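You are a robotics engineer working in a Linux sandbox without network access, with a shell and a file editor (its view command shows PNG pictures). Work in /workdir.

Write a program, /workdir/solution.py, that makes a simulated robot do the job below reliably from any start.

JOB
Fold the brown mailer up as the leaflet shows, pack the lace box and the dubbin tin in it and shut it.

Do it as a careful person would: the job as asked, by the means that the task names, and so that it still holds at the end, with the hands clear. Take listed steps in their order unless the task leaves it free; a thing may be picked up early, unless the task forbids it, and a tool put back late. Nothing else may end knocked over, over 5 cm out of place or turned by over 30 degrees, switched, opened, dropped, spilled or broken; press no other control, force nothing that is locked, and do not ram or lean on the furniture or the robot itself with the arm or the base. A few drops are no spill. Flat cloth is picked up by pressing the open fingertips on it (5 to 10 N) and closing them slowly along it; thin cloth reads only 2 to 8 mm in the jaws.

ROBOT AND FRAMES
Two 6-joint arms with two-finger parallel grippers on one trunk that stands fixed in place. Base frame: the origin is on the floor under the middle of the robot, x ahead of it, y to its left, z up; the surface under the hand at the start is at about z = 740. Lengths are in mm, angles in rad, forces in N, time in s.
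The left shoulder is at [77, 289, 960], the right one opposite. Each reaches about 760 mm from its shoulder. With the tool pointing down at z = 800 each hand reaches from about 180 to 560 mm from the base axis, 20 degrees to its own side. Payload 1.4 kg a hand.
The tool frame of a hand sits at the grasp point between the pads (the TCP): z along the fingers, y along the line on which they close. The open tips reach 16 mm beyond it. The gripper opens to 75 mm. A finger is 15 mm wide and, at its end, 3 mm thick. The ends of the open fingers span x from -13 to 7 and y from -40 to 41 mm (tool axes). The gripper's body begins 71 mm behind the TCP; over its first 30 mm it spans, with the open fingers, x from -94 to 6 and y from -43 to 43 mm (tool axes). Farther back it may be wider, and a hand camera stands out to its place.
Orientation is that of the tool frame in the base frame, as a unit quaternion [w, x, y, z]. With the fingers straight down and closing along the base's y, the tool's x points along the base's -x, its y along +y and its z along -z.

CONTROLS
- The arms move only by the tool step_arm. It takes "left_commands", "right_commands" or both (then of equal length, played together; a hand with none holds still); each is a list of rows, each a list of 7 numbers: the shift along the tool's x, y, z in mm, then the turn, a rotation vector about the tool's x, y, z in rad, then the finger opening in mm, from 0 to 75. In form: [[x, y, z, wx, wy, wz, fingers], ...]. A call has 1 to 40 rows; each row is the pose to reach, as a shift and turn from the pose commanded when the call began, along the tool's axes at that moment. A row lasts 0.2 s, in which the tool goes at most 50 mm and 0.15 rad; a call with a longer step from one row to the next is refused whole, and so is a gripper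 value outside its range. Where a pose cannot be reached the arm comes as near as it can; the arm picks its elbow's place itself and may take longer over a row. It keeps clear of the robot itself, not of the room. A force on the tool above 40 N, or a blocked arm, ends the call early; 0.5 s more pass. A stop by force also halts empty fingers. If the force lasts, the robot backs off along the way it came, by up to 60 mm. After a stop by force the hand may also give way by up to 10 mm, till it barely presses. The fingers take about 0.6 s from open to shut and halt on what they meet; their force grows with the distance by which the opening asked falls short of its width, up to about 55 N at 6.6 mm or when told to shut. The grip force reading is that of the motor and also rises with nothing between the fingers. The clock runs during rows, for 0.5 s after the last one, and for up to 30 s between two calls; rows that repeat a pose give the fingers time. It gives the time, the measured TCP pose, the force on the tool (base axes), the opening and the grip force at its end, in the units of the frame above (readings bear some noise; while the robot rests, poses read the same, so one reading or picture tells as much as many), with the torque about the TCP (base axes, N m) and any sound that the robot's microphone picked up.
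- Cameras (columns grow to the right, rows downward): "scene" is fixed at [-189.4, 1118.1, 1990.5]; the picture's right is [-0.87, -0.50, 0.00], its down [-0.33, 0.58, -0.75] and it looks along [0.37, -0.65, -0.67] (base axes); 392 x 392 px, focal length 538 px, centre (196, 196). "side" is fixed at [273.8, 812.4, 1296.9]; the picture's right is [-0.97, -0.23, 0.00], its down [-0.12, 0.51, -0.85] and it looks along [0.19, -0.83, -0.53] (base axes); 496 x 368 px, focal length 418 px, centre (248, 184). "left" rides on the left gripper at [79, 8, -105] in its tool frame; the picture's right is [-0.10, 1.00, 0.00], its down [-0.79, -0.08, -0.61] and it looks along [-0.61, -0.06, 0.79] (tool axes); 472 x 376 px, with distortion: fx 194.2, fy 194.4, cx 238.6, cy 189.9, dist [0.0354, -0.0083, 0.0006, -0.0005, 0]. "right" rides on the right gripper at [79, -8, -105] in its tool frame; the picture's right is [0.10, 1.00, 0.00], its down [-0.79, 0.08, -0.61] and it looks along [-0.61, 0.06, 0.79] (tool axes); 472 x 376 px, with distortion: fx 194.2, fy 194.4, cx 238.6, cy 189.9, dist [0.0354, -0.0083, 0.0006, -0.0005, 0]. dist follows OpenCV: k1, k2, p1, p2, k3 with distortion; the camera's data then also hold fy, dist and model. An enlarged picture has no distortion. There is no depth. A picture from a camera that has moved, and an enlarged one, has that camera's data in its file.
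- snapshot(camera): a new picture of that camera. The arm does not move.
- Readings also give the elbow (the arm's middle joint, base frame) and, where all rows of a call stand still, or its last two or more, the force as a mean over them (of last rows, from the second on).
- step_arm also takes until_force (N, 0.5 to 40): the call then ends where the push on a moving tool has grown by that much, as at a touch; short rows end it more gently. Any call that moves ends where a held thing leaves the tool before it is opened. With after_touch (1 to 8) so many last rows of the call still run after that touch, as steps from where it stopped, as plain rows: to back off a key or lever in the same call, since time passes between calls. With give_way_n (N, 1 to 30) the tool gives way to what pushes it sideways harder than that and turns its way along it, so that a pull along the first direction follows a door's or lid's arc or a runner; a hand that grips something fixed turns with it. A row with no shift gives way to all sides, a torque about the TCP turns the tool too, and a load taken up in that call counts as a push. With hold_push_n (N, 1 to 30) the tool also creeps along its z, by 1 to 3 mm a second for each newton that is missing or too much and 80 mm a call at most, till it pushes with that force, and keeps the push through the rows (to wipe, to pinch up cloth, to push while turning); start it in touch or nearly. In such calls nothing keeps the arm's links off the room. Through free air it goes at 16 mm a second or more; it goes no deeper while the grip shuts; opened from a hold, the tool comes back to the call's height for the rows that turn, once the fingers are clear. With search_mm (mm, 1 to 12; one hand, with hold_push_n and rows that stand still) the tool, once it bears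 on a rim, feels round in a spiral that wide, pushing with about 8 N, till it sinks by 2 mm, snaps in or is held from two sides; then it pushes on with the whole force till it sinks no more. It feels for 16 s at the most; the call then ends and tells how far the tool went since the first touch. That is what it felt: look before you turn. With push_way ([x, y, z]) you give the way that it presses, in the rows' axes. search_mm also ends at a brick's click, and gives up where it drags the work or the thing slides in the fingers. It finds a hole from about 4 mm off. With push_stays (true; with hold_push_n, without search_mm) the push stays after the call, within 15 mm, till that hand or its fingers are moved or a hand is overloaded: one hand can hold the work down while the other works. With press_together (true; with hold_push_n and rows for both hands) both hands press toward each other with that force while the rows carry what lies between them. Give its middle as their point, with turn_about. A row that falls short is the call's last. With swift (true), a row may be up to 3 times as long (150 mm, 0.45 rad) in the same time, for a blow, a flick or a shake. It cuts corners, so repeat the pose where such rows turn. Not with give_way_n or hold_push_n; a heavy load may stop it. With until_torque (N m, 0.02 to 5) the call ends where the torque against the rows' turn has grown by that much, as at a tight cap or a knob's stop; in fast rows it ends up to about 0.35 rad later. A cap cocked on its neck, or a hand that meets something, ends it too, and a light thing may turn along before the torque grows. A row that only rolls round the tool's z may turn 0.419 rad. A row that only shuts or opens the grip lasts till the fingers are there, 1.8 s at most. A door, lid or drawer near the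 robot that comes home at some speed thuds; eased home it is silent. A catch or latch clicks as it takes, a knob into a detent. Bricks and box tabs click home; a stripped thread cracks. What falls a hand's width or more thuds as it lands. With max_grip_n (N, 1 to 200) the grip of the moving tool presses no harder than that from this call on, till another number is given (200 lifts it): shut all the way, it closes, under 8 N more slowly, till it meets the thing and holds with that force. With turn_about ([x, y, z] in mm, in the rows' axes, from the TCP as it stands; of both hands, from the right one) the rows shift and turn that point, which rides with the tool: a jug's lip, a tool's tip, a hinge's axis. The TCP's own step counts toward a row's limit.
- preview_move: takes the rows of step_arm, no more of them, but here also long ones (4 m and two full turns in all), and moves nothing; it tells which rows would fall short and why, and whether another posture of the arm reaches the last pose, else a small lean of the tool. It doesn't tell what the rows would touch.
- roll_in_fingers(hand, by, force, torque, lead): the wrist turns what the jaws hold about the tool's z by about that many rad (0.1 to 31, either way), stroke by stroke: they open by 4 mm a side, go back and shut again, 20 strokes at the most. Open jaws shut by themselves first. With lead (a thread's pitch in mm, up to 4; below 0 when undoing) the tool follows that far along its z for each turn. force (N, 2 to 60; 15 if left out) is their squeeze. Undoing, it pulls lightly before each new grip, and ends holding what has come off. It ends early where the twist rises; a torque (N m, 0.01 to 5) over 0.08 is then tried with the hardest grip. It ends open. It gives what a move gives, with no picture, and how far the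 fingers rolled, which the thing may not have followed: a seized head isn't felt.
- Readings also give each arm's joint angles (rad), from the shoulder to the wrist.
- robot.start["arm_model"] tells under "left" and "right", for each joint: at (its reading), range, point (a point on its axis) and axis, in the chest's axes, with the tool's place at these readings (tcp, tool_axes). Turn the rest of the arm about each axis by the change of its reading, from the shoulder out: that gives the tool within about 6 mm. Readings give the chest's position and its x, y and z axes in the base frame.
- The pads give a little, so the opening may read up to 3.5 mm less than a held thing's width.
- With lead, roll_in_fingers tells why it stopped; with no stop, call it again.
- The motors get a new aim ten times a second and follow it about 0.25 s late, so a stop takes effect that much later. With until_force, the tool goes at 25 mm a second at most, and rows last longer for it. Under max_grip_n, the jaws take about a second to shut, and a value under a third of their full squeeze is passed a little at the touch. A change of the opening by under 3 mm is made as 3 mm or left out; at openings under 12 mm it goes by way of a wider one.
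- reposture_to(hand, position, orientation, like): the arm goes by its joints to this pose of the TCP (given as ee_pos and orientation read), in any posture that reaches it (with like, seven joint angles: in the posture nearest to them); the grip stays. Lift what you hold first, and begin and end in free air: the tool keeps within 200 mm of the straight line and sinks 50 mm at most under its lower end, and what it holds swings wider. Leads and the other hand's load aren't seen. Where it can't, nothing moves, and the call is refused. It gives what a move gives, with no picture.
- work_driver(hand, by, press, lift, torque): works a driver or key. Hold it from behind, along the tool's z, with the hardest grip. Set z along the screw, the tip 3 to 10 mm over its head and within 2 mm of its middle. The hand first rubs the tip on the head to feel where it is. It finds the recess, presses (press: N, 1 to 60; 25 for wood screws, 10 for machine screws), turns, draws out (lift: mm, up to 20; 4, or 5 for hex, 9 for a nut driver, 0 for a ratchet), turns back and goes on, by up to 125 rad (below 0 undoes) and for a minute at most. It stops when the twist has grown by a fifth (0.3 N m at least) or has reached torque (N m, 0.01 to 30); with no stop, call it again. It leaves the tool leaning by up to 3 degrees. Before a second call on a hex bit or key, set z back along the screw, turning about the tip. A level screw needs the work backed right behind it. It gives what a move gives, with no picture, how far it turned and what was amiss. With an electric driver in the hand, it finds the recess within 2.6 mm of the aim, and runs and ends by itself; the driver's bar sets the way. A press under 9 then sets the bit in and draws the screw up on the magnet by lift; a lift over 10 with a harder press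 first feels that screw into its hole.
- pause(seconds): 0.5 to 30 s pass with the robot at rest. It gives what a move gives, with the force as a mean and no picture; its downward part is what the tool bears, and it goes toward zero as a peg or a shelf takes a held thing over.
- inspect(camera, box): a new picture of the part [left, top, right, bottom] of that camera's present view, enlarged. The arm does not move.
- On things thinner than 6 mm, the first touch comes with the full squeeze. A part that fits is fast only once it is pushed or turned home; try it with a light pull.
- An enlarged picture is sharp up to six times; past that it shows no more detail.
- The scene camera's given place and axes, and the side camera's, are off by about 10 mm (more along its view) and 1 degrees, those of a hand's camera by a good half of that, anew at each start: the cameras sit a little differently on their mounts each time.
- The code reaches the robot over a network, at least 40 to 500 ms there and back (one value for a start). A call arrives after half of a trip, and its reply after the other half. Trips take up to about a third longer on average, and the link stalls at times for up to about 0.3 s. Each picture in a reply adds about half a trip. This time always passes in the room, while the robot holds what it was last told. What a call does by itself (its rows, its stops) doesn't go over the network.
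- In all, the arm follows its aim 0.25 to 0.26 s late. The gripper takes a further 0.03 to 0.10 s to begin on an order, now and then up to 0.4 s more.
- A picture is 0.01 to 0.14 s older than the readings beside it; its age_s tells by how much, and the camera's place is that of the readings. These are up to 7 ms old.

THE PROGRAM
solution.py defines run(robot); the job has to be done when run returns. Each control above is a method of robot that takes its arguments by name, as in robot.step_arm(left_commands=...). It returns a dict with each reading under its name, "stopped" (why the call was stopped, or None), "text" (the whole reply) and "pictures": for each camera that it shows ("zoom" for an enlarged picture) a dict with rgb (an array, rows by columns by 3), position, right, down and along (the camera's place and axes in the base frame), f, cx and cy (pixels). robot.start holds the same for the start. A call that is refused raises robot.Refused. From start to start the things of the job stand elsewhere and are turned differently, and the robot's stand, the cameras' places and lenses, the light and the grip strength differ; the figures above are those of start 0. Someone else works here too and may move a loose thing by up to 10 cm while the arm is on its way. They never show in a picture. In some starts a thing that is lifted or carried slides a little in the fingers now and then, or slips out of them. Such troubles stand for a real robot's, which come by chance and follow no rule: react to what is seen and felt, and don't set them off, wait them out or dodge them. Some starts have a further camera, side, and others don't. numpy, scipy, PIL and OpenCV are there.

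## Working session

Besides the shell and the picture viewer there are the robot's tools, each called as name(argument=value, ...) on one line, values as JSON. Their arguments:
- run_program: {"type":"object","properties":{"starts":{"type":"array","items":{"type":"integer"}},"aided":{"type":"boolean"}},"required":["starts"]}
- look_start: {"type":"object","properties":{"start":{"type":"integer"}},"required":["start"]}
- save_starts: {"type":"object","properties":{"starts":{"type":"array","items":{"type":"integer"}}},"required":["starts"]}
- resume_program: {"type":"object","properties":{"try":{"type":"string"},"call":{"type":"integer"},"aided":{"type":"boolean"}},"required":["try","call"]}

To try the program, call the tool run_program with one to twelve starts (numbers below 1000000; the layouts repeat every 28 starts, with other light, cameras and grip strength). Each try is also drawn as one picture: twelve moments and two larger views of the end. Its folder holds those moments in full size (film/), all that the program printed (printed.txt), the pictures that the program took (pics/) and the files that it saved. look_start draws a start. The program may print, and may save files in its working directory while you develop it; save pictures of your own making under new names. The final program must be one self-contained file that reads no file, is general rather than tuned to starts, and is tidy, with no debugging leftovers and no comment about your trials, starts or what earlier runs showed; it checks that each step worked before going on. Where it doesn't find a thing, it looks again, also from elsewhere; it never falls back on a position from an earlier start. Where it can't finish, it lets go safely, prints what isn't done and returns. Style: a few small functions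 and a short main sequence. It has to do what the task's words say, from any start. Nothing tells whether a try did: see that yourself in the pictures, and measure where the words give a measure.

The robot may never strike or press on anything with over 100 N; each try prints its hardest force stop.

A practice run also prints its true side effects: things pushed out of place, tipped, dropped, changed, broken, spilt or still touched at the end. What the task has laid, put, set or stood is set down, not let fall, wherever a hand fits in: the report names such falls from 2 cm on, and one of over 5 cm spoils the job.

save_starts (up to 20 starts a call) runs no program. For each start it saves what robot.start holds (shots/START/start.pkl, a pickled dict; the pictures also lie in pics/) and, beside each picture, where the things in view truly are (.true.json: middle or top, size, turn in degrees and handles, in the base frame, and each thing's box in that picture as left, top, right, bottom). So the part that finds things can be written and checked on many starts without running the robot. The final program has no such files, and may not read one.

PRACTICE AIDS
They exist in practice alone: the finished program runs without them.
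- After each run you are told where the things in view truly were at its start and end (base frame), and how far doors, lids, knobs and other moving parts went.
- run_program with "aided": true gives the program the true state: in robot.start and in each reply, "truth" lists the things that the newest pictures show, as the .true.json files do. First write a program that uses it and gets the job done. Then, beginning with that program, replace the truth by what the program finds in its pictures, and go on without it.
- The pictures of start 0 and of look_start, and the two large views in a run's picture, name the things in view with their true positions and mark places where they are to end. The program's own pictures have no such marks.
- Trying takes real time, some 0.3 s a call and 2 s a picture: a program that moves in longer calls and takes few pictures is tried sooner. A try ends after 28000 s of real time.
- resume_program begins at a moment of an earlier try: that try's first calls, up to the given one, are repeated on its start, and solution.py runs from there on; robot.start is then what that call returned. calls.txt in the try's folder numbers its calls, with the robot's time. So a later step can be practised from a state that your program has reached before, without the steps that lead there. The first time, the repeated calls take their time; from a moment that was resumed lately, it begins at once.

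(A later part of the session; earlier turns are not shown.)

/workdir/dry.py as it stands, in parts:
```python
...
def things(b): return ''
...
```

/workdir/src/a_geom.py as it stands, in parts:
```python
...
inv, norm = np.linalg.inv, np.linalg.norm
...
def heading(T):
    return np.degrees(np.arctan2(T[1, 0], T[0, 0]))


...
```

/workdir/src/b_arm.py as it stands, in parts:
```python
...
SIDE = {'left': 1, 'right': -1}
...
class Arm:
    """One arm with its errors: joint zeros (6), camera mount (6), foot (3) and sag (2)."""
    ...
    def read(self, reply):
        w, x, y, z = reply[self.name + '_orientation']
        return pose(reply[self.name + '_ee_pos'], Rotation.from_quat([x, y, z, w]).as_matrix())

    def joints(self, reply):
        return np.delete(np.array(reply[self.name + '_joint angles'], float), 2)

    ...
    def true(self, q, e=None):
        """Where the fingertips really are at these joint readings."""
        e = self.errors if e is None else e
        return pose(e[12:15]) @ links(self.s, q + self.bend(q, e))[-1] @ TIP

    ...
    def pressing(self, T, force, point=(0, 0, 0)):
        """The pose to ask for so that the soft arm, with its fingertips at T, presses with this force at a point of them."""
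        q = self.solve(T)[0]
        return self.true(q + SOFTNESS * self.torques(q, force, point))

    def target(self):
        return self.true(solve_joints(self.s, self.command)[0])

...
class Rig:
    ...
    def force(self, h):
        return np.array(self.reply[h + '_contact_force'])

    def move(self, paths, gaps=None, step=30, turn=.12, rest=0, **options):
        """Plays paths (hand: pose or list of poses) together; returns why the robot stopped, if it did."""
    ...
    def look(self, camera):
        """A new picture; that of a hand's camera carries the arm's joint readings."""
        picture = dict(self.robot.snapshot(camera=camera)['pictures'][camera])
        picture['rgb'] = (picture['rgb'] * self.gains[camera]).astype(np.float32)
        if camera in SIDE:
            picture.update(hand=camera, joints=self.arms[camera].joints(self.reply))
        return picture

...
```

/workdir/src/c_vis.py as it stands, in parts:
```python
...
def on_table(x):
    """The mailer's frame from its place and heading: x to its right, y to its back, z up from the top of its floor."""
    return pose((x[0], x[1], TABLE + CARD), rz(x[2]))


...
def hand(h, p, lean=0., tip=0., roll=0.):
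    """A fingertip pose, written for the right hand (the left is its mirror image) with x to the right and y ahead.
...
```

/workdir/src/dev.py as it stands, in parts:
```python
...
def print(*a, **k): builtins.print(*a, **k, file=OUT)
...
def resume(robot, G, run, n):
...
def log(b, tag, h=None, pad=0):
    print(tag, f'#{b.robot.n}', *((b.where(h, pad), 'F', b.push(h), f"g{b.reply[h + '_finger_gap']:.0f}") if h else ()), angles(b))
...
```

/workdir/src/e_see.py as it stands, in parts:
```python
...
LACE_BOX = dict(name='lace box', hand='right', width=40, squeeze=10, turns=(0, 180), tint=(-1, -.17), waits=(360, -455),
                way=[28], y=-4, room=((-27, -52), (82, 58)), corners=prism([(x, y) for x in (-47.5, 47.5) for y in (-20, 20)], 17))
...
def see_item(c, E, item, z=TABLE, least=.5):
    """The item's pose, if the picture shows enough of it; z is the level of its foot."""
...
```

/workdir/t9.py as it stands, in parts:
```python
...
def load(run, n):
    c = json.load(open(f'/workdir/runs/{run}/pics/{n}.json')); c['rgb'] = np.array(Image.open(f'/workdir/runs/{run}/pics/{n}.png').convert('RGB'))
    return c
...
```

```bash
cd /workdir && cat src/w_main.py src/b_arm.py; grep -n "waits" src/*.py
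```

```text
# ---------------------------------------------------------------- the job

def make_room(bench):
    """laying the flat mailer out"""
    find_blank(bench)
    take_bearings(bench)
    for item in (LACE_BOX, TIN):
        clear_away(bench, item)
    find_blank(bench)
    lay_out(bench)
    take_bearings(bench)


def raise_front_and_back(bench):
    """raising the front and back walls"""
    h = bench.lid_hand
    for _ in tries(4, 'the back wall does not stay up'):
        if bench.angles.get('back', 0) < 15:
            crease_ends(bench, h, OTHER[h])
        if fold_back(bench, h):
            bench.angles.update({'back': 80, 'lid': -30, 'left back ear': -28, 'right back ear': -28})
        bench.survey({'back': 15, 'lid': 15, 'front': 6}, 260)
        if bench.angles['back'] > 62 and bench.angles['lid'] < -10:
            break
    for _ in tries(4, 'the front wall does not stay up'):
        if fold_front(bench, OTHER[h]):
            bench.angles.update({'front': 90, 'left front ear': -38, 'right front ear': -38})
        bench.measure(SIDE, {'front': 20, 'back': 6, 'lid': 6})
        if bench.angles['front'] > 70:
            break
        bench.rise({h: 140})


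def turn_ears_in(bench):
    """turning the ears in"""
    for h in SIDE:
        ears = [h + ' front ear', h + ' back ear']
        for _ in tries(3, f'the {h} ears do not stay in'):
            with pinned(bench, OTHER[h]):
                fold_ears(bench, h)
            bench.angles.update(dict.fromkeys(ears, 88))
            bench.survey({'front': 6, 'back': 6, 'lid': 6})
            if all(bench.shows(ear, -30, 0, 30) for ear in ears):
                break


SIDE_SHAPES = {'flat': (0, 0, 8), 'raised': (48, 3, 12), 'curled': (50, 40, 65), 'rolled': (90, 90, 90)}


def lock_sides(bench):
    """rolling and locking the side walls"""
    for h in ('right', 'left'):
        parts, before, shape = [f'{h} {part}' for part in ('outer', 'top', 'inner')], bench.clicks, 'flat'
        for k in tries(5, f'the {h} wall does not lock'):
            with pinned(bench, OTHER[h]):
                if shape == 'flat':
                    raise_flap(bench, h, h + ' inner', 165, 229, -16, 80)
                if k > 0 or h == 'right':
                    square_walls(bench, h)
                (raise_side if shape in ('flat', 'raised') else catch_side)(bench, h)
                roll_side(bench, h)
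                log(bench, f'side {bench.clicks - before} clicks', h)  #dev
            bench.angles.update(zip(parts, SIDE_SHAPES['rolled']), front=90, back=89, lid=OPEN)
            bench.survey({'lid': 6})
            shape = max(SIDE_SHAPES, key=lambda name: bench.match(zip(parts, SIDE_SHAPES[name])))
            print('   shape', shape, [bench.match(zip(parts, v)) for v in SIDE_SHAPES.values()])  #dev
            bench.angles.update(zip(parts, SIDE_SHAPES[shape]))
            if bench.clicks >= before + 2 and shape == 'rolled':
                break


def crease_lid(bench):
    """folding the lid's wings and tuck"""
    for h, name, crease, rest, rivals in (('left', 'left wing', crease_wing, 92, (0, 10)), ('right', 'right wing', crease_wing, 92, (0, 10)),
                                          ('right', 'tuck', crease_tuck, 57, (10, 25, 35))):
        for _ in tries(4, f'the {name} does not stay folded'):
            with pinned(bench, OTHER[h], (15, -2), 10, 0):
                creased = crease(bench, h)
            bench.angles[name] = rest
            bench.survey({'lid': 6, 'tuck': 6})
            if bench.shows(name, *rivals) and creased:
                break


def pack_lace_box(bench):
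    """packing the lace box"""
    pack(bench, LACE_BOX)


def pack_tin(bench):
    """packing the dubbin tin"""
    pack(bench, TIN)


def shut(bench):
    """shutting the lid"""
    for _ in tries(5, 'the lid does not stay shut'):
        pin_wall(bench, 'left')
        if 35 < bench.angles['lid'] < 70:
            raise_lid(bench, 'right')
        if bench.angles['lid'] >= 70 or lower_lid(bench, 'right'):
            tuck_in(bench, 'right')
            bench.angles.update(lid=70, tuck=80)
        bench.move({'left': [bench.spot('left', p, (50, 5)) for p in ((95, -5, 63), (110, -5, 110))]})
        bench.survey({'lid': 25, 'tuck': 11})
        if bench.angles['lid'] > 84:
            return
        if bench.angles['lid'] < 13:
            square_wings(bench)
            bench.survey({'lid': 6})


STEPS = [make_room, raise_front_and_back, turn_ears_in, lock_sides, crease_lid, pack_lace_box, pack_tin, shut]


def stand_clear(bench):
    """Sets down what a hand still carries, lets go and lifts both hands off the work."""
    for h, arm in bench.arms.items():
        with suppress(Failed, bench.robot.Refused):
            if arm.gap == 0 and bench.gap(h) > 12:
                bench.move({h: above(bench.at(h), TABLE - bench.at(h)[2, 3])}, step=5, until_force=8)
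            bench.move({h: bench.at(h)}, {h: min(bench.gap(h) + 14, 75)}, rest=3, max_grip_n=200)
            bench.rise({h: max(TABLE + 130 - bench.at(h)[2, 3], 20)})


def run(robot):
    bench = Bench(robot)
    for k, step in enumerate(STEPS):
        try:
            step(bench)
        except Exception as trouble:
            stand_clear(bench)
            print(f'Stopped: {trouble}. Not done: {", ".join(left.__doc__ for left in STEPS[k:])}.')
            return
    print('The mailer is folded, packed and shut.')
# ---------------------------------------------------------------- arms

SIDE = {'left': 1, 'right': -1}
OTHER = {'left': 'right', 'right': 'left'}
Q_LOW = np.array([-2.58, -1.535, .035, -1.535, .035, -2.059])
Q_HIGH = np.array([3.02, 2.059, 3.054, 1.535, 3.106, 2.059])
MASSES = [(1, (0, 0, 132), 1.47), (2, (-54, 0, 121), .98), (3, (-54, 0, 58), .47), (4, (0, 0, 5), .4), (5, (0, 0, 60), .75)]
SOFTNESS = np.array([.0038, .004, .0035, .056, .05, .05])
FLEX = np.radians([.05, .05, .05, .4, .4, .4])
DOWN = np.diag([-1., 1, -1])
TIP = pose((0, 0, 16))
HULL = np.array([(x, s * y, z) for x, y, z in ((6, 62, -68), (-70, 62, -68), (-94, 43, -95), (125, 25, -135)) for s in (-1, 1)])


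def joint_axes(s):
    return np.array([(0, 0, -s), (0, 1, 0), (0, 1, 0), (0, 1, 0), (-s, 0, 0), (0, 0, -s)], float)


def links(s, q):
    """The frames of the six links and of the TCP; s is 1 for the left arm and -1 for the right."""
    places = [(60, 300 * s, 960), (20, 0, 0), (0, 0, 264), (-60, 0, 245), (0, 0, 74), (0, 0, 0)]
    T, out = np.eye(4), []
    for p, axis, angle in zip(places, joint_axes(s), q - [0, 0, 0, 0, np.pi / 2, 0]):
        T = T @ pose(p, rot(axis * angle))
        out.append(T)
    return out + [T @ pose((44, 0, 166.6))]


def solve_joints(s, T):
    """The joint angles for a TCP pose, and their margin in rad (negative where it is out of reach)."""
    R = T[:3, :3]
    w = T[:3, 3] - R @ [44, 0, 166.6] - [60, 300 * s, 960]
    azimuth = np.arctan2(w[1], w[0])
    Z = rot([0, 0, -azimuth])
    w, z = Z @ w, Z @ R[:, 2]
    pitch, yaw = np.arctan2(z[0], z[2]) % (2 * np.pi), np.arcsin(np.clip(z[1], -1, 1))
    r, u, fore = w[0] - 74 * np.sin(pitch) - 20, w[2] - 74 * np.cos(pitch), np.hypot(60, 245)
    c = (r * r + u * u - 264 ** 2 - fore ** 2) / (2 * 264 * fore)
    bend = np.arccos(np.clip(c, -1, 1))
    shoulder = np.arctan2(r, u) - np.arctan2(fore * np.sin(bend), 264 + fore * np.cos(bend))
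    elbow = bend + np.arctan2(60, 245)
    M = (rot([0, pitch, 0]) @ rot([-yaw, 0, 0])).T @ Z @ R
    q = np.array([-s * azimuth, shoulder, elbow, pitch - shoulder - elbow, np.pi / 2 + s * yaw, -s * np.arctan2(M[1, 0], M[0, 0])])
    return q, min((q - Q_LOW).min(), (Q_HIGH - q).min(), bend - .3 if c < 1 else .7 - c)


def gravity_torque(s, q):
    L = links(s, q)
    weights = np.array([[*apply(L[k], p), 1] for k, p, _ in MASSES]) * np.array([[m] for *_, m in MASSES])
    beyond = np.cumsum(weights[::-1], 0)[::-1]
    torque = np.zeros(6)
    for j in range(1, 5):
        x, y, _ = beyond[j - 1, :3] - beyond[j - 1, 3] * L[j][:3, 3]
        torque[j] = L[j][:3, :3] @ joint_axes(s)[j] @ [-y, x, 0] * 9.81e-3
    return torque


class Arm:
    """One arm with its errors: joint zeros (6), camera mount (6), foot (3) and sag (2)."""
    SPREAD = np.array([2.] * 6 + [4, 6, 7, 1.5, 1.5, 2.] + [3, 6, 1.5] + [.02, .2])

    def __init__(self, name, start):
        self.name, self.s, self.errors = name, SIDE[name], np.zeros(17)
        self.given_mount = inv(self.read(start)) @ camera_pose(start['pictures'][name])
        self.command, self.gap, self.adrift = self.read(start), 75, False

    def read(self, reply):
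        w, x, y, z = reply[self.name + '_orientation']
        return pose(reply[self.name + '_ee_pos'], Rotation.from_quat([x, y, z, w]).as_matrix())

    def joints(self, reply):
        return np.delete(np.array(reply[self.name + '_joint angles'], float), 2)

    def bend(self, q, e):
        give = np.repeat([.05 + e[15], .5 + e[16]], 3)
        return np.radians(e[:6] + give * gravity_torque(self.s, q))

    def true(self, q, e=None):
        """Where the fingertips really are at these joint readings."""
        e = self.errors if e is None else e
        return pose(e[12:15]) @ links(self.s, q + self.bend(q, e))[-1] @ TIP

    def mount(self, e=None):
        """The camera in the fingertip frame."""
        return inv(TIP) @ self.given_mount @ twist((self.errors if e is None else e)[6:12])

    def solve(self, T):
        """The joint readings that put the fingertips at T, and their margin."""
        q, margin = solve_joints(self.s, pose(-self.errors[12:15]) @ T @ inv(TIP))
        q = q - self.bend(q, self.errors)
        return q, min(margin, (q - Q_LOW).min(), (Q_HIGH - q).min())

    def aim(self, T):
        """The command that puts the fingertips at T; at the edge of the arm's reach the hand is tipped a little."""
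        for tip in sorted(range(-12, 13), key=abs):
            q, margin = self.solve(pose(T[:3, 3], ry(tip) @ T[:3, :3]))
            if margin > 0:
                if tip: print('   tipped', tip, np.round(T[:3, 3]))  #dev
                return links(self.s, q)[-1]
        print('unreachable', np.round(T[:3, 3]), np.round(q * 10, 1))  #dev
        raise Failed(f'the {self.name} hand cannot reach its work')

    def ease(self, T):
        """The margin of the joints at T; negative also where the hand would meet the robot's platform."""
        q, margin = self.solve(T)
        P = apply(links(self.s, q)[-1] @ TIP, HULL)
        return -1 if ((P[:, 0] < 160) & (P[:, 2] < 880)).any() else margin

    def torques(self, q, force, point=(0, 0, 0)):
        L = links(self.s, q)
        tip = apply(L[-1] @ TIP, point)
        return np.array([L[j][:3, :3] @ axis @ np.cross(tip - L[j][:3, 3], force) for j, axis in enumerate(joint_axes(self.s))]) / 1000

    def pressing(self, T, force, point=(0, 0, 0)):
        """The pose to ask for so that the soft arm, with its fingertips at T, presses with this force at a point of them."""
        q = self.solve(T)[0]
        return self.true(q + SOFTNESS * self.torques(q, force, point))

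    def target(self):
        return self.true(solve_joints(self.s, self.command)[0])

    def swing(self, A, B):
        """A path from A to B that is straight in the joints."""
        a, b = self.solve(A)[0], self.solve(B)[0]
        return [self.true(a + (b - a) * t) for t in np.linspace(0, 1, int(abs(a - b).max() / .1) + 2)[1:-1]] + [B]


def spaced(A, path, step, turn):
    out = []
    for B in path:
        n = int(max(norm(B[:3, 3] - A[:3, 3]) / step, norm(rotvec(A[:3, :3].T @ B[:3, :3])) / turn) - 1e-6) + 1
        out += [between(A, B, (k + 1) / n) for k in range(n)]
        A = B
    return out


class Rig:
    """Both arms, moved by the true poses of their fingertips."""

    def __init__(self, robot):
        self.robot, self.reply, self.clicks = robot, robot.start, 0
        self.arms = {h: Arm(h, robot.start) for h in SIDE}
        self.gains = {camera: balance(picture) for camera, picture in robot.start['pictures'].items()}

    def at(self, h):
        arm, q = self.arms[h], self.arms[h].joints(self.reply)
        return arm.true(q + FLEX * arm.torques(q, self.force(h)))

    def gap(self, h):
        return self.reply[h + '_finger_gap']

    def force(self, h):
        return np.array(self.reply[h + '_contact_force'])

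    def move(self, paths, gaps=None, step=30, turn=.12, rest=0, **options):
        """Plays paths (hand: pose or list of poses) together; returns why the robot stopped, if it did."""
        rows = {}
        for h in {**paths, **(gaps or {})}:
            arm, path = self.arms[h], paths.get(h)
            arm.gap = (gaps or {}).get(h, arm.gap)
            path = [] if path is None else spaced(arm.target(), path if isinstance(path, list) else [path], step, turn)
            rows[h] = spaced(arm.command, map(arm.aim, path), 49.5, .149) or [arm.command]
        n = max(map(len, rows.values())) + rest
        return self.follow({h: (r + r[-1:] * n)[:n] for h, r in rows.items()}, options)

    def follow(self, rows, options, again=2):
        """A stop slackens a hand that is holding still; it presses anew, and the rows go on if the stop was its own."""
        idle = {h: arm.command for h, arm in self.arms.items() if h not in rows}
        stop, rest = self.play({h: r[:40] for h, r in rows.items()}, options), {h: r[40:] for h, r in rows.items()}
        if self.reply['stopped'] and idle:
            self.play({h: [between(self.arms[h].command, T, t) for t in (.3, .6, .8, .95)] for h, T in idle.items()}, {})
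            cause = re.search(r'row (\d+) \((left|right)', stop)
            if again and cause and cause[2] in idle:
                rest = {h: spaced(self.arms[h].command, r[min(int(cause[1]), len(r)) - 1:], 45, .14) for h, r in rows.items()}
                return self.follow(rest, options, again - 1)
        return stop or (self.follow(rest, options, again) if any(rest.values()) else None)

    def play(self, rows, options):
        commands = {}
        for h, path in rows.items():
            steps = [inv(self.arms[h].command) @ T for T in path]
            commands[h + '_commands'] = [np.r_[T[:3, 3], rotvec(T[:3, :3]), self.arms[h].gap].tolist() for T in steps]
        self.reply = self.robot.step_arm(**commands, **options)
        self.clicks += str(self.reply.get('heard')).count('click')
        short = {key.split()[0]: text for key, text in self.reply.items() if 'out of reach' in key}
        last = min([int(re.search(r'\d+', text)[0]) for text in short.values()], default=0)
        for h, arm in self.arms.items():
            if self.reply['stopped']:
                arm.command, arm.adrift = arm.read(self.reply), True
            elif h in short:
                arm.command, arm.adrift = arm.aim(arm.pressing(self.at(h), -self.force(h))), True
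            elif h in rows:
                arm.command = rows[h][last - 1]
        return self.reply['stopped'] or short

    def resettle(self, h):
        """After a stop or a row that fell short, the commanded pose is known only roughly; this sets it anew."""
        arm = self.arms[h]
        x, y, z, w = Rotation.from_matrix(arm.command[:3, :3]).as_quat()
        with suppress(self.robot.Refused):
            self.reply = self.robot.reposture_to(hand=h, position=arm.command[:3, 3].tolist(), orientation=[w, x, y, z],
                                                 like=list(self.reply[h + '_joint angles']))
            arm.adrift = False

    def look(self, camera):
        """A new picture; that of a hand's camera carries the arm's joint readings."""
        picture = dict(self.robot.snapshot(camera=camera)['pictures'][camera])
        picture['rgb'] = (picture['rgb'] * self.gains[camera]).astype(np.float32)
        if camera in SIDE:
            picture.update(hand=camera, joints=self.arms[camera].joints(self.reply))
        return picture

    def eye(self, picture, e=None):
        """Where the camera of this picture really was."""
        if 'hand' not in picture:
            return camera_pose(picture)
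        arm = self.arms[picture['hand']]
        return arm.true(picture['joints'], e) @ arm.mount(e)


src/e_see.py:128:LACE_BOX = dict(name='lace box', hand='right', width=40, squeeze=10, turns=(0, 180), tint=(-1, -.17), waits=(360, -455),
src/e_see.py:130:TIN = dict(name='dubbin tin', hand='left', width=52, squeeze=18, turns=range(0, 360, 30), tint=(.03, 1), waits=(380, 455),
src/i_pack.py:39:    drag(bench, h, at, start, start + 140 * (item['waits'] - start) / norm(item['waits'] - start), 6)
src/i_pack.py:90:        T = pose((*item['waits'], TABLE + 4), rz(45 * SIDE[h]) @ R if R[2, 2] > -.9 else DOWN)
```

```bash
cd /workdir && ls runs/083_start112 runs/083_start112/pics | head -80; cat runs/083_start112/calls.txt | cut -c1-160 | sed -n 30,80p; cat runs/083_start112/out.txt; cat src/e_see.py | sed -n 110,200p
```

```text
runs/083_start112:
calls.txt
film
film.png
log.pkl
out.txt
pics
printed.txt
solution.py

runs/083_start112/pics:
000_left.json
000_left.png
000_right.json
000_right.png
000_scene.json
000_scene.png
000_side.json
000_side.png
002_left.json
002_left.png
003_right.json
003_right.png
007_left.json
007_left.png
010_left.json
010_left.png
013_left.json
013_left.png
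015_left.json
015_left.png
018_left.json
018_left.png
020_left.json
020_left.png
023_left.json
023_left.png
025_left.json
025_left.png
029_right.json
029_right.png
032_right.json
032_right.png
034_right.json
034_right.png
037_right.json
037_right.png
039_right.json
039_right.png
042_right.json
042_right.png
044_right.json
044_right.png
047_right.json
047_right.png
051_right.json
051_right.png
056_right.json
056_right.png
062_right.json
062_right.png
068_right.json
068_right.png
073_right.json
073_right.png
078_right.json
078_right.png
083_right.json
083_right.png
088_right.json
088_right.png
093_right.json
093_right.png
30 57.7 s step_arm
31 57.9 s snapshot
32 61.3 s step_arm
33 61.5 s snapshot
34 65.2 s step_arm
35 65.4 s snapshot
36 71.9 s step_arm
37 72.2 s snapshot
38 75.9 s step_arm
39 81.0 s step_arm
40 81.2 s snapshot
41 84.1 s step_arm
42 90.1 s step_arm
43 92.4 s step_arm
44 92.7 s snapshot
45 95.5 s step_arm
46 101.3 s step_arm
47 103.6 s step_arm
48 103.8 s snapshot
49 106.8 s step_arm
50 112.6 s step_arm
51 114.9 s step_arm
52 115.1 s snapshot
53 118.1 s step_arm
54 123.9 s step_arm
55 126.2 s step_arm
56 126.4 s snapshot
57 129.3 s step_arm
58 135.1 s step_arm
59 137.4 s step_arm
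60 137.6 s snapshot
61 140.5 s step_arm
62 146.5 s step_arm
63 148.8 s step_arm
64 149.0 s snapshot
65 152.1 s step_arm
66 158.0 s step_arm
67 160.5 s step_arm
68 160.7 s snapshot
69 163.5 s step_arm
70 169.4 s step_arm
71 171.8 s step_arm
72 172.0 s snapshot
== make_room 0 0 cpu 0
   blank 0.75 [416. -52.] -96.00000000000001
   bearings 8 8 [411.8 -40.2] -97.23019843072231 [0.9 0.7 0.5 1.4 1.3 0.9 0.7 0.6 0.7 0.6 0.6 0.5 0.7 0.4 0.5 0.9]
Traceback (most recent call last):
  File "solution.py", line 1651, in run
  File "solution.py", line 1699, in main
  File "solution.py", line 1468, in make_room
  File "solution.py", line 1393, in clear_away
  File "solution.py", line 1369, in pick
  File "solution.py", line 22, in tries
<run_path>.Failed: the lace box could not be picked up

    return best[1], best[0]


def free_stretch(views):
    """The x of the table's near edge and of the white leaflet's foot."""
    teal = sum(from_above(c, E, shades(c)[0] < -.06) for c, E in views)
    white = sum(from_above(c, E, (c['rgb'].min(2) > 125) & (abs(shades(c)[2]) < .03)) for c, E in views)
    middle = abs(GRID[..., 1]) < 300
    leaflet = ((white > teal + .5) & middle & (GRID[..., 0] > 520)).sum(1) > 6
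    return GRID[((teal > .5) & middle).sum(1) > 25, 0, 0].min(initial=300), GRID[leaflet, 0, 0].min(initial=800)


# ---------------------------------------------------------------- seeing the things to pack

def prism(outline, height):
    return np.array([(x, y, z) for x, y in outline for z in (0, height)], float)


LACE_BOX = dict(name='lace box', hand='right', width=40, squeeze=10, turns=(0, 180), tint=(-1, -.17), waits=(360, -455),
                way=[28], y=-4, room=((-27, -52), (82, 58)), corners=prism([(x, y) for x in (-47.5, 47.5) for y in (-20, 20)], 17))
TIN = dict(name='dubbin tin', hand='left', width=52, squeeze=18, turns=range(0, 360, 30), tint=(.03, 1), waits=(380, 455),
           way=[57, 46], y=1, room=((-82, -52), (82, 58)), corners=prism([(26 * np.cos(a), 26 * np.sin(a)) for a in np.radians(range(0, 360, 15))], 18))


def on_plane(c, E, u, z):
    """Where the rays through these pixels meet the level z."""
    K = np.array([[c['f'], 0, c['cx'] - .5], [0, c.get('fy', c['f']), c['cy'] - .5], [0, 0, 1]])
    flat = cv2.undistortPoints(u[:, None].astype(float), K, np.array(c.get('dist', np.zeros(5)), float))[:, 0]
    rays = np.c_[flat, np.ones(len(u))] @ E[:3, :3].T
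    return E[:3, 3] + rays * ((z - E[2, 3]) / np.minimum(rays[:, 2], -.05))[:, None]


def fit_item(c, E, item, blob, z):
    """The pose in which the item's outline fits this blob of pixels, and the share of that outline's area that the blob fills."""
    def outline(x):
        u = pixels(c, apply(inv(E) @ pose((*x[:2], z), rz(x[2])), item['corners']))
        return u[cv2.convexHull(u.astype(np.float32), returnPoints=False)[:, 0]]

    def misses(x):
        a = outline(x)
        d = np.roll(a, -1, 0) - a
        out = np.c_[d[:, 1], -d[:, 0]] / (norm(d, axis=1)[:, None] + 1e-9)
        return np.r_[((edge[:, None] - a) * out).sum(2).max(1) + .5, (x - first) / 30]

    hue, _, blue = (sample(m, blob + 4 * (blob - blob.mean(0)) / (norm(blob - blob.mean(0), axis=1)[:, None] + 1e-9)) for m in shades(c))
    edge = blob[(hue < -.06) | (blue < -.06) & (blue > -.17)]
    (x, y), sides, turn = cv2.minAreaRect(on_plane(c, E, blob, z + 9)[:, :2].astype(np.float32))
    first = np.array([x, y, turn + 90 * (sides[0] < sides[1])])
    fit = least_squares(misses, first, loss='cauchy', max_nfev=30)
    share = cv2.contourArea(cv2.convexHull(blob.astype(np.float32))) / (cv2.contourArea(outline(fit.x).astype(np.float32)) + 1)
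    sound = len(edge) > len(blob) / 3 and np.median(abs(fit.fun)) < 3 and share < 1.4
    return pose((*fit.x[:2], z), rz(0 if item is TIN else fit.x[2])), share * sound


def see_item(c, E, item, z=TABLE, least=.5):
    """The item's pose, if the picture shows enough of it; z is the level of its foot."""
    blue = shades(c)[2]
    mask = cv2.medianBlur(np.uint8((blue > item['tint'][0]) & (blue < item['tint'][1])), 3)
    blobs = cv2.findContours(cv2.morphologyEx(mask, cv2.MORPH_CLOSE, np.ones((5, 5))), cv2.RETR_EXTERNAL, cv2.CHAIN_APPROX_NONE)[0]
    fits = [fit_item(c, E, item, blob[:, 0] * 1., z) for blob in sorted(blobs, key=len)[-6:] if len(blob) > 30]
    fits = [(X, share) for X, share in fits if share > least and 100 < X[0, 3] < 800 and abs(X[1, 3]) < 740]
    return max(fits, key=lambda fit: fit[1])[0] if fits else None
```

```bash
cd /workdir && cat kit.py; cat src/dev.py; cat src/x_all.py src/x_res.py; cat b.sh fin.sh
```

```text
import glob, pickle
for f in sorted(glob.glob('/workdir/src/[a-w]_*.py')): exec(compile(open(f).read(), f, 'exec'))
exec(open('/workdir/clear.py').read())
np.set_printoptions(precision=1, suppress=True, linewidth=200)
def Q(h, T): return solve_joints(SIDE[h], T @ inv(TIP))
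def test(tag, M, angles, pic=False, lim=25, **hands):
    qs, gaps, mg = {}, {}, []
    for h in SIDE:
        p, a, gap, *c = hands.get(h, ((300, -50, 150), (10,), 0))
        qs[h], m = Q(h, M @ hand(h, p, *a) @ pose(-np.array(c[0] if c else (0, 0, 0)))); gaps[h] = gap
        if h in hands: mg.append(f'{h[0]}{m:.2f}' + ('' if m > .1 else str(qs[h])))
    d = clearances(qs, gaps, M, angles)
    print(tag, *mg, ' '.join(f'{k}={v:.0f}' for k, v in sorted(d.items(), key=lambda kv: kv[1])[:6] if v < lim))
    if pic: draw(qs, gaps, M, angles)
def worst(M, angles, hands, skip=()):
    qs, gaps, m = {}, {}, 99
    for h in SIDE:
        p, a, gap, *c = hands.get(h, ((300, -50, 150), (10,), 0))
        qs[h], mg = Q(h, M @ hand(h, p, *a) @ pose(-np.array(c[0] if c else (0, 0, 0)))); gaps[h] = gap
        if h in hands: m = min(m, mg * 100)
    d = clearances(qs, gaps, M, angles); d['reach'] = m
    for k in d:
        if 'finger-table' in k: d[k] *= 2
    return min((v, k) for k, v in d.items() if not any(s in k for s in skip))
def search(cases, x0, lo, hi, n=150, skip=(), seed=0, cap=30):
    """cases(x) -> list of (M, angles, hands)"""
    rng = np.random.default_rng(seed); lo, hi = np.array(lo, float), np.array(hi, float)
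    def f(x, bar=-1e9):
        w = (99, '')
        for c in cases(x):
            w = min(w, worst(*c, skip))
            if w[0] <= bar: break
        return w
    x = np.array(x0, float); b = f(x)
    for i in range(n):
        if b[0] >= cap: break
        y = np.clip(x + (hi - lo) * rng.normal(size=len(x)) * rng.choice([.05, .15, .4]) * (rng.random(len(x)) < .6), lo, hi); v = f(y, b[0])
        if v[0] > b[0]: x, b = y, v
    print(np.round(x), f'{b[0]:.0f}', b[1]); return x
import pickle, os, time
np.set_printoptions(precision=1, suppress=True, linewidth=200)
LOG = []
import builtins, io
OUT = io.StringIO()
def print(*a, **k): builtins.print(*a, **k, file=OUT)
job = run
class Spy:
    def __init__(s, robot): s.robot = robot; s.start = robot.start; s.Refused = robot.Refused; s.truth = {}; s.fresh = {}; s.n = 0
    def __getattr__(s, name):
        def f(**kw):
            r = getattr(s.robot, name)(**kw); s.n += 1
            if r.get('truth'): s.fresh = {t['name'].replace('brown mailer ', ''): t for t in r['truth']}; s.truth.update(s.fresh)
            if r.get('stopped') and 'until_force' not in kw: print('STOP', s.n, r['stopped'])
            for l in r['text'].split('\n'):
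                if any(k in l for k in ('sound', 'short', 'heard')): print('  #', s.n, l[:230])
            LOG.append(dict(n=s.n, name=name, r={k: v for k, v in r.items() if k not in ('text', 'pictures')}))
            return r
        return f
_play = Rig.play
def play(self, rows, options):
    r = _play(self, rows, options); LOG[-1]['cmd'] = {h: a.command.copy() for h, a in self.arms.items()}; LOG[-1]['gap'] = {h: a.gap for h, a in self.arms.items()}; LOG[-1]['M'] = getattr(self, 'M', None); LOG[-1]['angles'] = dict(self.angles); return r
Rig.play = play
def tipview(rig, h, w=45):
    return rig.robot.inspect(camera=h, box=[238 - int(w * 1.25), 170 - w, 238 + int(w * 1.25), 170 + w])['pictures']['zoom']
def short(n): return ''.join(w[0] for w in n.split())
def angles(rig):
    T = getattr(rig.robot, 'fresh', {}); m = T.get('brown mailer', {})
    return f"M{m.get('centre')},{m.get('yaw')},t{m.get('tilt')} " + ' '.join(f"{short(n)}={t['now']:.0f}" for n, t in sorted(T.items(), key=lambda v: short(v[0])) if 'now' in t and abs(t['now']) > .5)
def show(rig, tag='', M=None, hands=SIDE):
    I = inv(M) if M is not None else np.eye(4); o = []
    for h in hands:
        T = rig.at(h); C = rig.arms[h].target()
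        o.append(f"{h[0]} p{(I@T)[:3,3]} e{I[:3,:3]@(T-C)[:3,3]} F{I[:3,:3]@rig.force(h)} g{rig.reply[h+'_finger_gap']}")
    print(f"{tag} #{rig.robot.n}", ' | '.join(o))
def zoom(rig, cam, P, rad):
    c = FIXED[cam]
    u = pixels(c, apply(inv(camera_pose(c)), P)); w = rad * c['f'] / norm(P - c['position']); H, W = c['rgb'].shape[:2]
    box = [int(np.clip(v, 0, m)) for v, m in zip([u[0] - w * W / H, u[1] - w, u[0] + w * W / H, u[1] + w], (W, H, W, H))]
    return rig.robot.inspect(camera=cam, box=box)['pictures']['zoom']
def peek(rig, M, tag='', cam='side', rad=150, at=(0, 0, 40)):
    zoom(rig, cam, apply(M, at), rad); print(tag, f'#{rig.robot.n}', angles(rig))
def true_M(robot):
    m = [t for t in robot.start['truth'] if t['name'] == 'brown mailer'][0]
    return on_table([*m['centre'][:2], m['yaw']])
def save(rig, **kw):
    pickle.dump(dict(log=LOG, arms={h: dict(vars(a)) for h, a in rig.arms.items()}, fixed=FIXED, gains=rig.gains, room=(rig.near, rig.far), **kw), open('log.pkl', 'wb'))
import signal, hashlib, traceback
def _dog(*a): raise RuntimeError('watchdog')
def key(robot): return hashlib.md5(repr([robot.start['left_ee_pos'], robot.start['right_ee_pos'], robot.start['pictures']['scene']['position']]).encode()).hexdigest()[:8]
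FIXED = {}
def run(robot):
    try: signal.signal(signal.SIGVTALRM, _dog); signal.setitimer(signal.ITIMER_VIRTUAL, 900)
    except Exception as e: print('no watchdog', e)
    G = {}; FIXED.update({c: v for c, v in robot.start.get('pictures', {}).items() if c in ('scene', 'side')})
    try: main(Spy(robot), G)
    except Exception: print('\n'.join(l for l in traceback.format_exc().split('\n') if 'File' in l or l[:1] != ' ')[-500:])
    if 'rig' in G: save(G['rig'], M=G.get('M'))
    open('out.txt', 'w').write(OUT.getvalue()); builtins.print('\n'.join(l[:150] for l in OUT.getvalue().split('\n')[-4:]))
def resume(robot, G, run, n):
    import glob
    d = pickle.load(open(glob.glob(f'/workdir/runs/{run}*')[0] + '/log.pkl', 'rb')); e = [e for e in d['log'] if 'cmd' in e and e['n'] <= n][-1]
    rig = G['rig'] = Bench.__new__(Bench); rig.robot = robot; rig.reply = e['r']; rig.arms = {}; robot.n = n; LOG.extend(v for v in d['log'] if v['n'] <= n)
    for h in SIDE:
        a = rig.arms[h] = Arm.__new__(Arm); vars(a).update(d['arms'][h]); a.command = e['cmd'][h]; a.gap = e.get('gap', {h: a.gap})[h]; a.adrift = False
    rig.gains = d.get('gains') or {k: np.ones(3) for k in ('left', 'right', 'scene', 'side')}; rig.near, rig.far = d.get('room', (250, 740)); rig.series = [[]]
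    FIXED.update(d.get('fixed') or pickle.load(open('/workdir/shots/0/start.pkl', 'rb'))['pictures']); M = G['M'] = rig.M = d['M'] if e.get('M') is None else e['M']
    rig.angles = dict(e.get('angles', {})); rig.clicks = 0
    return rig, M
_look = Rig.look
def look(self, cam):
    c = _look(self, cam); LOG[-1].update(pic={k: (np.clip(v, 0, 255).astype(np.uint8) if k == 'rgb' else v) for k, v in c.items() if k != 'shades'}, eye=self.eye(c), M=self.M, angles=dict(self.angles)); return c
Rig.look = look
def rep(rig, tag, h, pad=0, look=True):
    if look: rig.look(h)
    print(tag, f'#{rig.robot.n}', rig.where(h, pad), 'F', rig.push(h), angles(rig) if look else '')
def seen(rig, hands, doubt=None, near=600):
    t = time.process_time(); s = rig.measure(hands, doubt, near)
    print(f'  seen #{rig.robot.n}', rig.M[:2, 3], f'{heading(rig.M):.1f} s={s:.1f}', {short(k): round(v) for k, v in rig.angles.items()}, f'{time.process_time()-t:.1f}s', '| true', angles(rig))
L, R = 'left', 'right'
def park(b, hands=SIDE, x=150): b.travel({h: b.spot(h, (x, -30, 130), (15,)) for h in hands})
PEEK = [0]
def note(b, tag, h=None, pad=0):
    if PEEK[0]:
        zoom(b, 'side' if 'side' in FIXED else 'scene', apply(b.M, (0, 10, 60)), PEEK[0])
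    print(tag, f'#{b.robot.n}', *((b.where(h, pad), 'F', b.push(h), f"g{b.reply[h + '_finger_gap']:.0f}") if h else ()), angles(b) if hasattr(b.robot, 'fresh') else '')

def log(b, tag, h=None, pad=0):
    print(tag, f'#{b.robot.n}', *((b.where(h, pad), 'F', b.push(h), f"g{b.reply[h + '_finger_gap']:.0f}") if h else ()), angles(b))
def things(b):
    T = b.robot.truth; m = T.get('brown mailer')
    if not m: return ''
    I = inv(on_table([*m['centre'][:2], m['yaw']]))
    return ' '.join(f"{n[:3]}{T[n]['centre']},{T[n]['yaw']},t{T[n]['tilt']} inM{apply(I, T[n]['centre'])}" for n in ('lace box', 'dubbin tin') if n in b.robot.fresh)
_measure = Bench.measure
def measure(self, hands, doubt=None, near=600):
    v = _measure(self, hands, doubt, near)
    print(f'  seen #{self.robot.n}', self.M[:2, 3], f'{heading(self.M):.1f}', {short(k): round(self.angles[k]) for k in doubt or {}}, '| true', angles(self)); return v
Bench.measure = measure
def seen(rig, *a): return rig.measure(*a)
def main(robot, G):
    b = G['rig'] = Bench(robot)
    for step in STEPS:
        print('==', step.__name__, robot.n, round(b.reply['time']), f'cpu {time.process_time():.0f}'); step(b)
    print('END', robot.n, round(b.reply['time']), things(b))
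def again(b):
    b.survey({'lid': 25, 'tuck': 11})
    square_wings(b); b.survey({'lid': 6}); shut(b)
CASES = [('078_start33', 876, again)]
def main(robot, G):
    for run, n, fn in CASES:
        d = pickle.load(open(f'/workdir/runs/{run}/log.pkl', 'rb'))
        ts = [e['r']['time'] for e in d['log'] if e['n'] <= n and 'time' in e['r']]
        if abs(ts[-1] - robot.start.get('time', 0)) < 60:
            b, M = resume(robot, G, run, n)
            fn(b); print('END', things(b)); return
    print('no case', robot.start.get('time'))
#!/bin/bash
cd /workdir; cat src/[a-w]_*.py src/dev.py $(for a in "$@"; do echo src/$a.py; done) > solution.py; python3 -m py_compile solution.py
#!/bin/bash
cd /workdir; python3 - <<'P'
import glob, re
s = '\n\n\n'.join(open(f).read().strip('\n') for f in sorted(glob.glob('src/[a-w]_*.py')))
s = '\n'.join(l for l in s.split('\n') if not l.endswith('#dev')) + '\n'
open('solution.py', 'w').write(s)
P
python3 -m py_compile solution.py; grep -nE '\b(log|note|things)\(|#dev|open\(' solution.py; grep -c 'print(' solution.py; python3 -m pyflakes solution.py 2>/dev/null; wc solution.py
```

View /workdir/runs/083_start112/film.png

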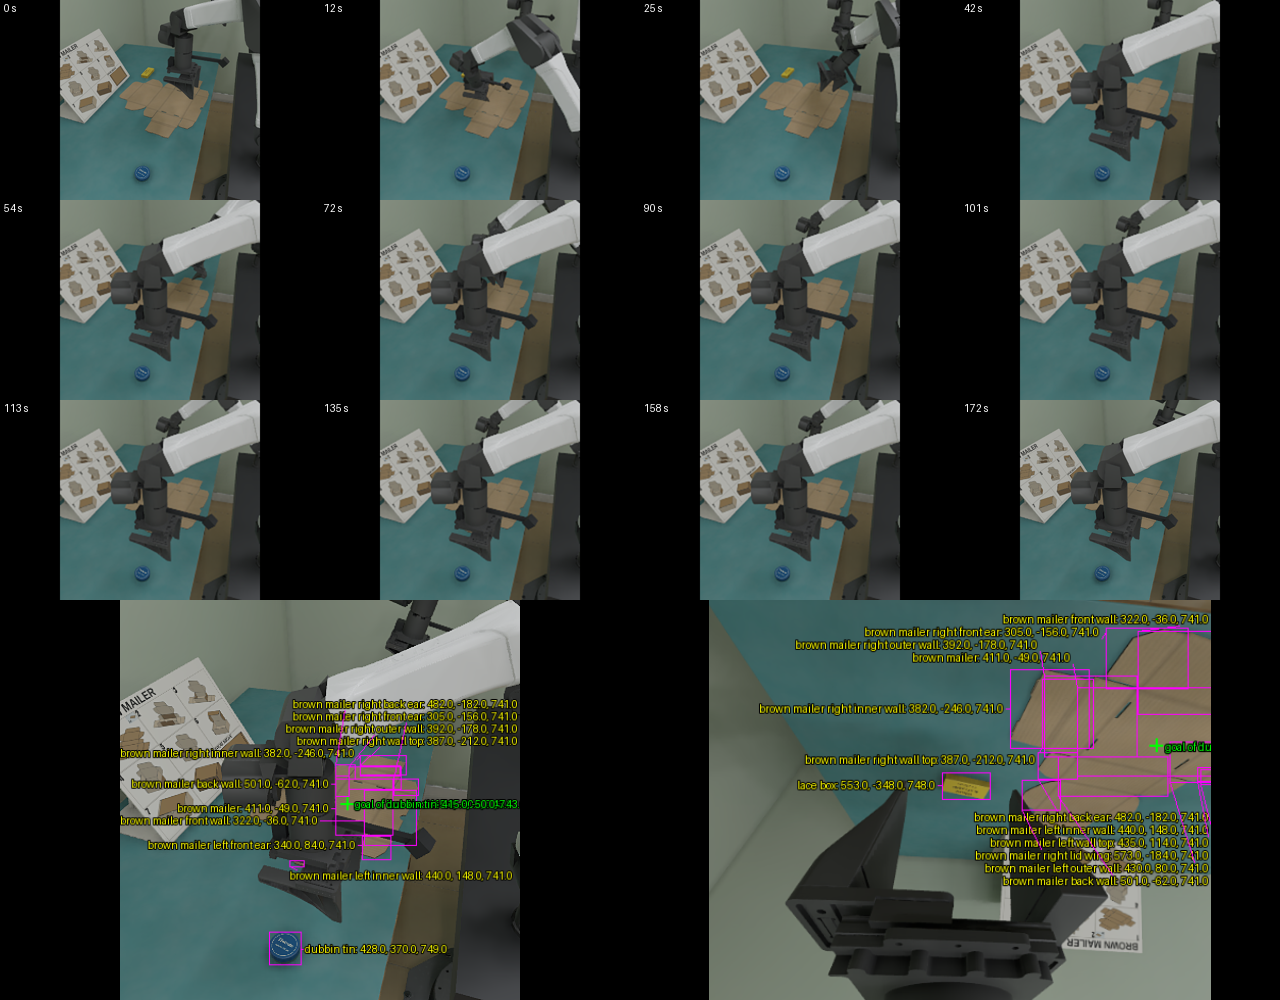

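```bash
cd /workdir && cat > t.py <<'E'
exec(open('kit.py').read())
d = pickle.load(open('runs/083_start112/log.pkl','rb'))
arms={}
for h in SIDE:
    a = arms[h] = Arm.__new__(Arm); vars(a).update(d['arms'][h])
for e in d['log']:
    if e['n']<38: continue
    if 'pic' in e:
        c=dict(e['pic']); c['rgb']=c['rgb'].astype(np.float32)
        X=see_item(c,e['eye'],LACE_BOX)
        print(e['n'],'see',None if X is None else (X[:2,3],round(heading(X))))
    elif 'cmd' in e:
        r=e['r']; a=arms['right']; q=a.joints(r)
        print(e['n'], a.true(q)[:3,3], r['right_contact_force'], r['stopped'], [k for k in r if 'reach' in k])
E
python3 t.py
```

```text
38 [ 329.3 -373.9  920.7] [1.7, -1.0, -0.5] None []
39 [ 338.3 -360.8  941.6] [0.7, -0.7, 0.4] None []
40 see (array([ 639.8, -254.4]), 91)
41 [ 637.6 -253.   802.7] [-2.4, -0.3, 0.7] None []
42 [ 524.7 -337.5  798. ] [-0.5, 0.4, -1.0] None []
43 [ 339.9 -360.8  941. ] [0.8, 0.5, 0.9] None []
44 see (array([ 640.4, -260.6]), 91)
45 [ 637.6 -259.5  801.5] [-2.2, -0.4, 0.2] None []
46 [ 525.6 -342.1  801.5] [1.9, 0.8, -0.5] None []
47 [ 340.6 -360.5  940.5] [1.7, 0.7, -0.4] None []
48 see (array([ 642.9, -260.3]), 89)
49 [ 640.6 -259.6  802.8] [1.4, -0.2, 0.0] None []
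50 [ 526.7 -340.9  798.1] [0.4, 1.2, -0.4] None []
51 [ 341.5 -363.2  941.8] [0.9, 0.3, 0.6] None []
52 see (array([ 645.5, -262. ]), 90)
53 [ 643.3 -262.7  805.2] [0.8, 0.8, 0.7] None []
54 [ 529.  -341.5  799.6] [0.9, 0.7, -1.6] None []
55 [ 341.1 -364.2  940.9] [1.1, 0.3, 0.1] None []
56 see (array([ 643.9, -263.3]), 89)
57 [ 643.6 -264.8  801.4] [-2.5, 0.0, 0.4] None []
58 [ 529.5 -342.5  798.9] [0.7, 0.6, -1.0] None []
59 [ 343.5 -360.5  941.5] [1.3, -0.1, 1.4] None []
60 see (array([ 647.9, -264.2]), 86)
61 [ 646.9 -264.3  803.6] [-2.4, -0.5, -0.4] None []
62 [ 530.5 -342.   799.4] [0.7, 0.5, -0.5] None []
63 [ 342.1 -361.6  941. ] [0.7, -0.8, 0.9] None []
64 see (array([ 631.1, -280.7]), 88)
65 [ 630.4 -279.4  802. ] [1.0, 0.1, 0.2] None []
66 [ 513.6 -356.   798.8] [1.1, -0.2, -1.1] None []
67 [ 341.9 -361.7  942. ] [1.3, -0.1, -0.3] None []
68 see (array([ 598.1, -306.1]), 85)
69 [ 597.  -306.4  803.6] [0.6, -0.1, -0.3] None []
70 [ 478.  -380.8  797.8] [0.1, 0.4, -1.0] None []
71 [ 341.2 -361.1  942.6] [0.3, -0.5, 0.2] None []
72 see (array([ 551.9, -340.1]), 82)
```

```bash
cd /workdir && cat > src/x_res.py <<'E'
def probe(b):
    item, h = LACE_BOX, 'right'
    def at(p, up, force=(0, 0, 0)):
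        x, y = p - (60, 300 * SIDE[h])
        tip = np.interp(np.hypot(x, y), (170, 330, 480, 620), (-18, 0, 18, 42))
        return b.arms[h].pressing(on_table([*p, np.degrees(np.arctan2(y, x)) - 90]) @ hand(h, (0, 0, 14 + up), 0, tip, 20), np.array(force))
    start = np.array([639.8, -254.4]); goal = start + 140 * (item['waits'] - start) / norm(item['waits'] - start)
    line = np.linspace(start, goal, 16); force = np.array([*(goal - start) / norm(goal - start) * .4, -1]) * 6
    def rep(tag):
        b.look(h); print(tag, b.robot.n, b.at(h)[:3, 3], b.arms[h].target()[:3, 3], b.force(h), things(b))
    for up in (20, 6): b.move({h: at(start, up)}); rep(f'up{up}')
    for k in (.1, .5, 1): b.move({h: at(start, 0, force * [0, 0, k])}); rep(f'k{k}')
    for p in line[:6]: b.move({h: at(p, 0, force)}); rep(f'p{p}')
CASES = [('083_start112', 41, probe)]
def main(robot, G):
    for run, n, fn in CASES:
        d = pickle.load(open(f'/workdir/runs/{run}/log.pkl', 'rb'))
        ts = [e['r']['time'] for e in d['log'] if e['n'] <= n and 'time' in e['r']]
        if abs(ts[-1] - robot.start.get('time', 0)) < 60:
            b, M = resume(robot, G, run, n)
            fn(b); print('END', things(b)); return
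    print('no case', robot.start.get('time'))
E
./b.sh x_res; sed -n 39,43p runs/083_start112/calls.txt; head -3 runs/083_start112/calls.txt
```

```text
39 81.0 s step_arm
40 81.2 s snapshot
41 84.1 s step_arm
42 90.1 s step_arm
43 92.4 s step_arm
1 2.9 s step_arm
2 3.1 s snapshot
3 3.5 s snapshot
```

resume_program(try="083_start112", call=41, aided=true)

```text
start 112: the program ran to its end; ended at 98 s after 22 calls; force stops 0; side effects: none; picture: runs/084_start112/film.png
truly, at the start (base frame, mm): brown mailer middle [411.0, -49.0, 741.0], turned -98.0 degrees; lace box middle [647.0, -268.0, 748.0], turned -96.0 degrees; brown mailer inside top [415.0, -50.0, 743.0], turned -98.0 degrees; dubbin tin middle [428.0, 370.0, 749.0], turned 167.0 degrees; brown mailer left front ear middle [340.0, 84.0, 741.0], turned to -0.0 degrees (shut 90.0, open 0.0); brown mailer left wall top middle [435.0, 114.0, 741.0], turned to 0.0 degrees (shut 90.0, open 0.0); brown mailer left outer wall middle [430.0, 80.0, 741.0], turned to -0.0 degrees (shut 90.0, open 0.0); brown mailer left inner wall middle [440.0, 148.0, 741.0], turned to 0.0 degrees (shut 90.0, open 0.0); brown mailer front wall middle [322.0, -36.0, 741.0], turned to 0.0 degrees (shut 90.0, open 0.0); brown mailer left back ear middle [517.0, 58.0, 741.0], turned to 0.0 degrees (shut 90.0, open 0.0); brown mailer back wall middle [501.0, -62.0, 741.0], turned to -0.0 degrees (shut 90.0, open 0.0); brown mailer right front ear middle [305.0, -156.0, 741.0], turned to -0.0 degrees (shut 90.0, open 0.0); brown mailer left lid wing middle [605.0, 34.0, 741.0], turned to 0.0 degrees (shut 90.0, open 0.0); brown mailer right inner wall middle [382.0, -246.0, 741.0], turned to 0.0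 degrees (shut 90.0, open 0.0); brown mailer right outer wall middle [392.0, -178.0, 741.0], turned to -0.0 degrees (shut 90.0, open 0.0); brown mailer right wall top middle [387.0, -212.0, 741.0], turned to 0.0 degrees (shut 90.0, open 0.0)
truly, at the end (base frame, mm): brown mailer middle [411.0, -49.0, 741.0], turned -98.0 degrees; lace box middle [623.0, -268.0, 760.0], turned -95.0 degrees; brown mailer inside top [415.0, -50.0, 743.0], turned -98.0 degrees; dubbin tin middle [428.0, 370.0, 749.0], turned 167.0 degrees; brown mailer right lid wing middle [573.0, -184.0, 741.0], turned to 0.0 degrees (shut 90.0, open 0.0); brown mailer right back ear middle [482.0, -182.0, 741.0], turned to 0.0 degrees (shut 90.0, open 0.0); brown mailer right inner wall middle [382.0, -246.0, 741.0], turned to 0.0 degrees (shut 90.0, open 0.0); brown mailer right wall top middle [387.0, -212.0, 741.0], turned to 0.0 degrees (shut 90.0, open 0.0); brown mailer right outer wall middle [392.0, -178.0, 741.0], turned to -0.0 degrees (shut 90.0, open 0.0); brown mailer lid middle [588.0, -75.0, 741.0], turned to -0.0 degrees (shut 90.0, open 0.0); brown mailer tuck flap middle [673.0, -87.0, 741.0], turned to -0.0 degrees (shut 90.0, open 0.0); brown mailer back wall middle [501.0, -62.0, 741.0], turned to -0.0 degrees (shut 90.0, open 0.0); brown mailer right front ear middle [305.0, -156.0, 741.0], turned to -0.0 degrees (shut 90.0, open 0.0); brown mailer left inner wall middle [440.0, 148.0, 741.0], turned to 0.0 degrees (shut 90.0, open 0.0); brown mailer left lid wing middle [605.0, 34.0, 741.0], turned to 0.0 degrees (shut 90.0, open 0.0); brown mailer left wall top middle [435.0, 114.0, 741.0], turned to 0.0 degrees (shut 90.0, open 0.0)
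truly, parts that move: brown mailer left front ear turns from 90 (shut) to 0 (open) degrees: -0 at the start, -0 to -0 on the way, -0 at the end; brown mailer left wall top turns from 90 (shut) to 0 (open) degrees: 0 at the start, 0 to 0 on the way, 0 at the end; brown mailer left outer wall turns from 90 (shut) to 0 (open) degrees: -0 at the start, -0 to -0 on the way, -0 at the end; brown mailer left inner wall turns from 90 (shut) to 0 (open) degrees: 0 at the start, 0 to 0 on the way, 0 at the end; brown mailer front wall turns from 90 (shut) to 0 (open) degrees: 0 at the start, 0 to 0 on the way, 0 at the end; brown mailer left back ear turns from 90 (shut) to 0 (open) degrees: 0 at the start, 0 to 0 on the way, 0 at the end; brown mailer back wall turns from 90 (shut) to 0 (open) degrees: -0 at the start, -0 to -0 on the way, -0 at the end; brown mailer right front ear turns from 90 (shut) to 0 (open) degrees: -0 at the start, -0 to -0 on the way, -0 at the end
p[ 609.5 -276.2] 61 [ 595.2 -276.7  743.9] [ 589.8 -280.4  742.4] [ 3.   0.6 -1. ] lac[623.0, -268.0, 760.0],-95.0,t90 inM[187.4 240.4  17. ] dub[428.
p[ 601.9 -281.6] 63 [ 589.1 -281.9  743.8] [ 582.6 -285.6  743.2] [1.6 1.4 0.3] lac[623.0, -268.0, 760.0],-95.0,t90 inM[187.4 240.4  17. ] dub[428.0, 
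END lac[623.0, -268.0, 760.0],-95.0,t90 inM[187.4 240.4  17. ] dub[428.0, 370.0, 749.0],167.0,t0 inM[-417.3  -41.5    6. ]
```

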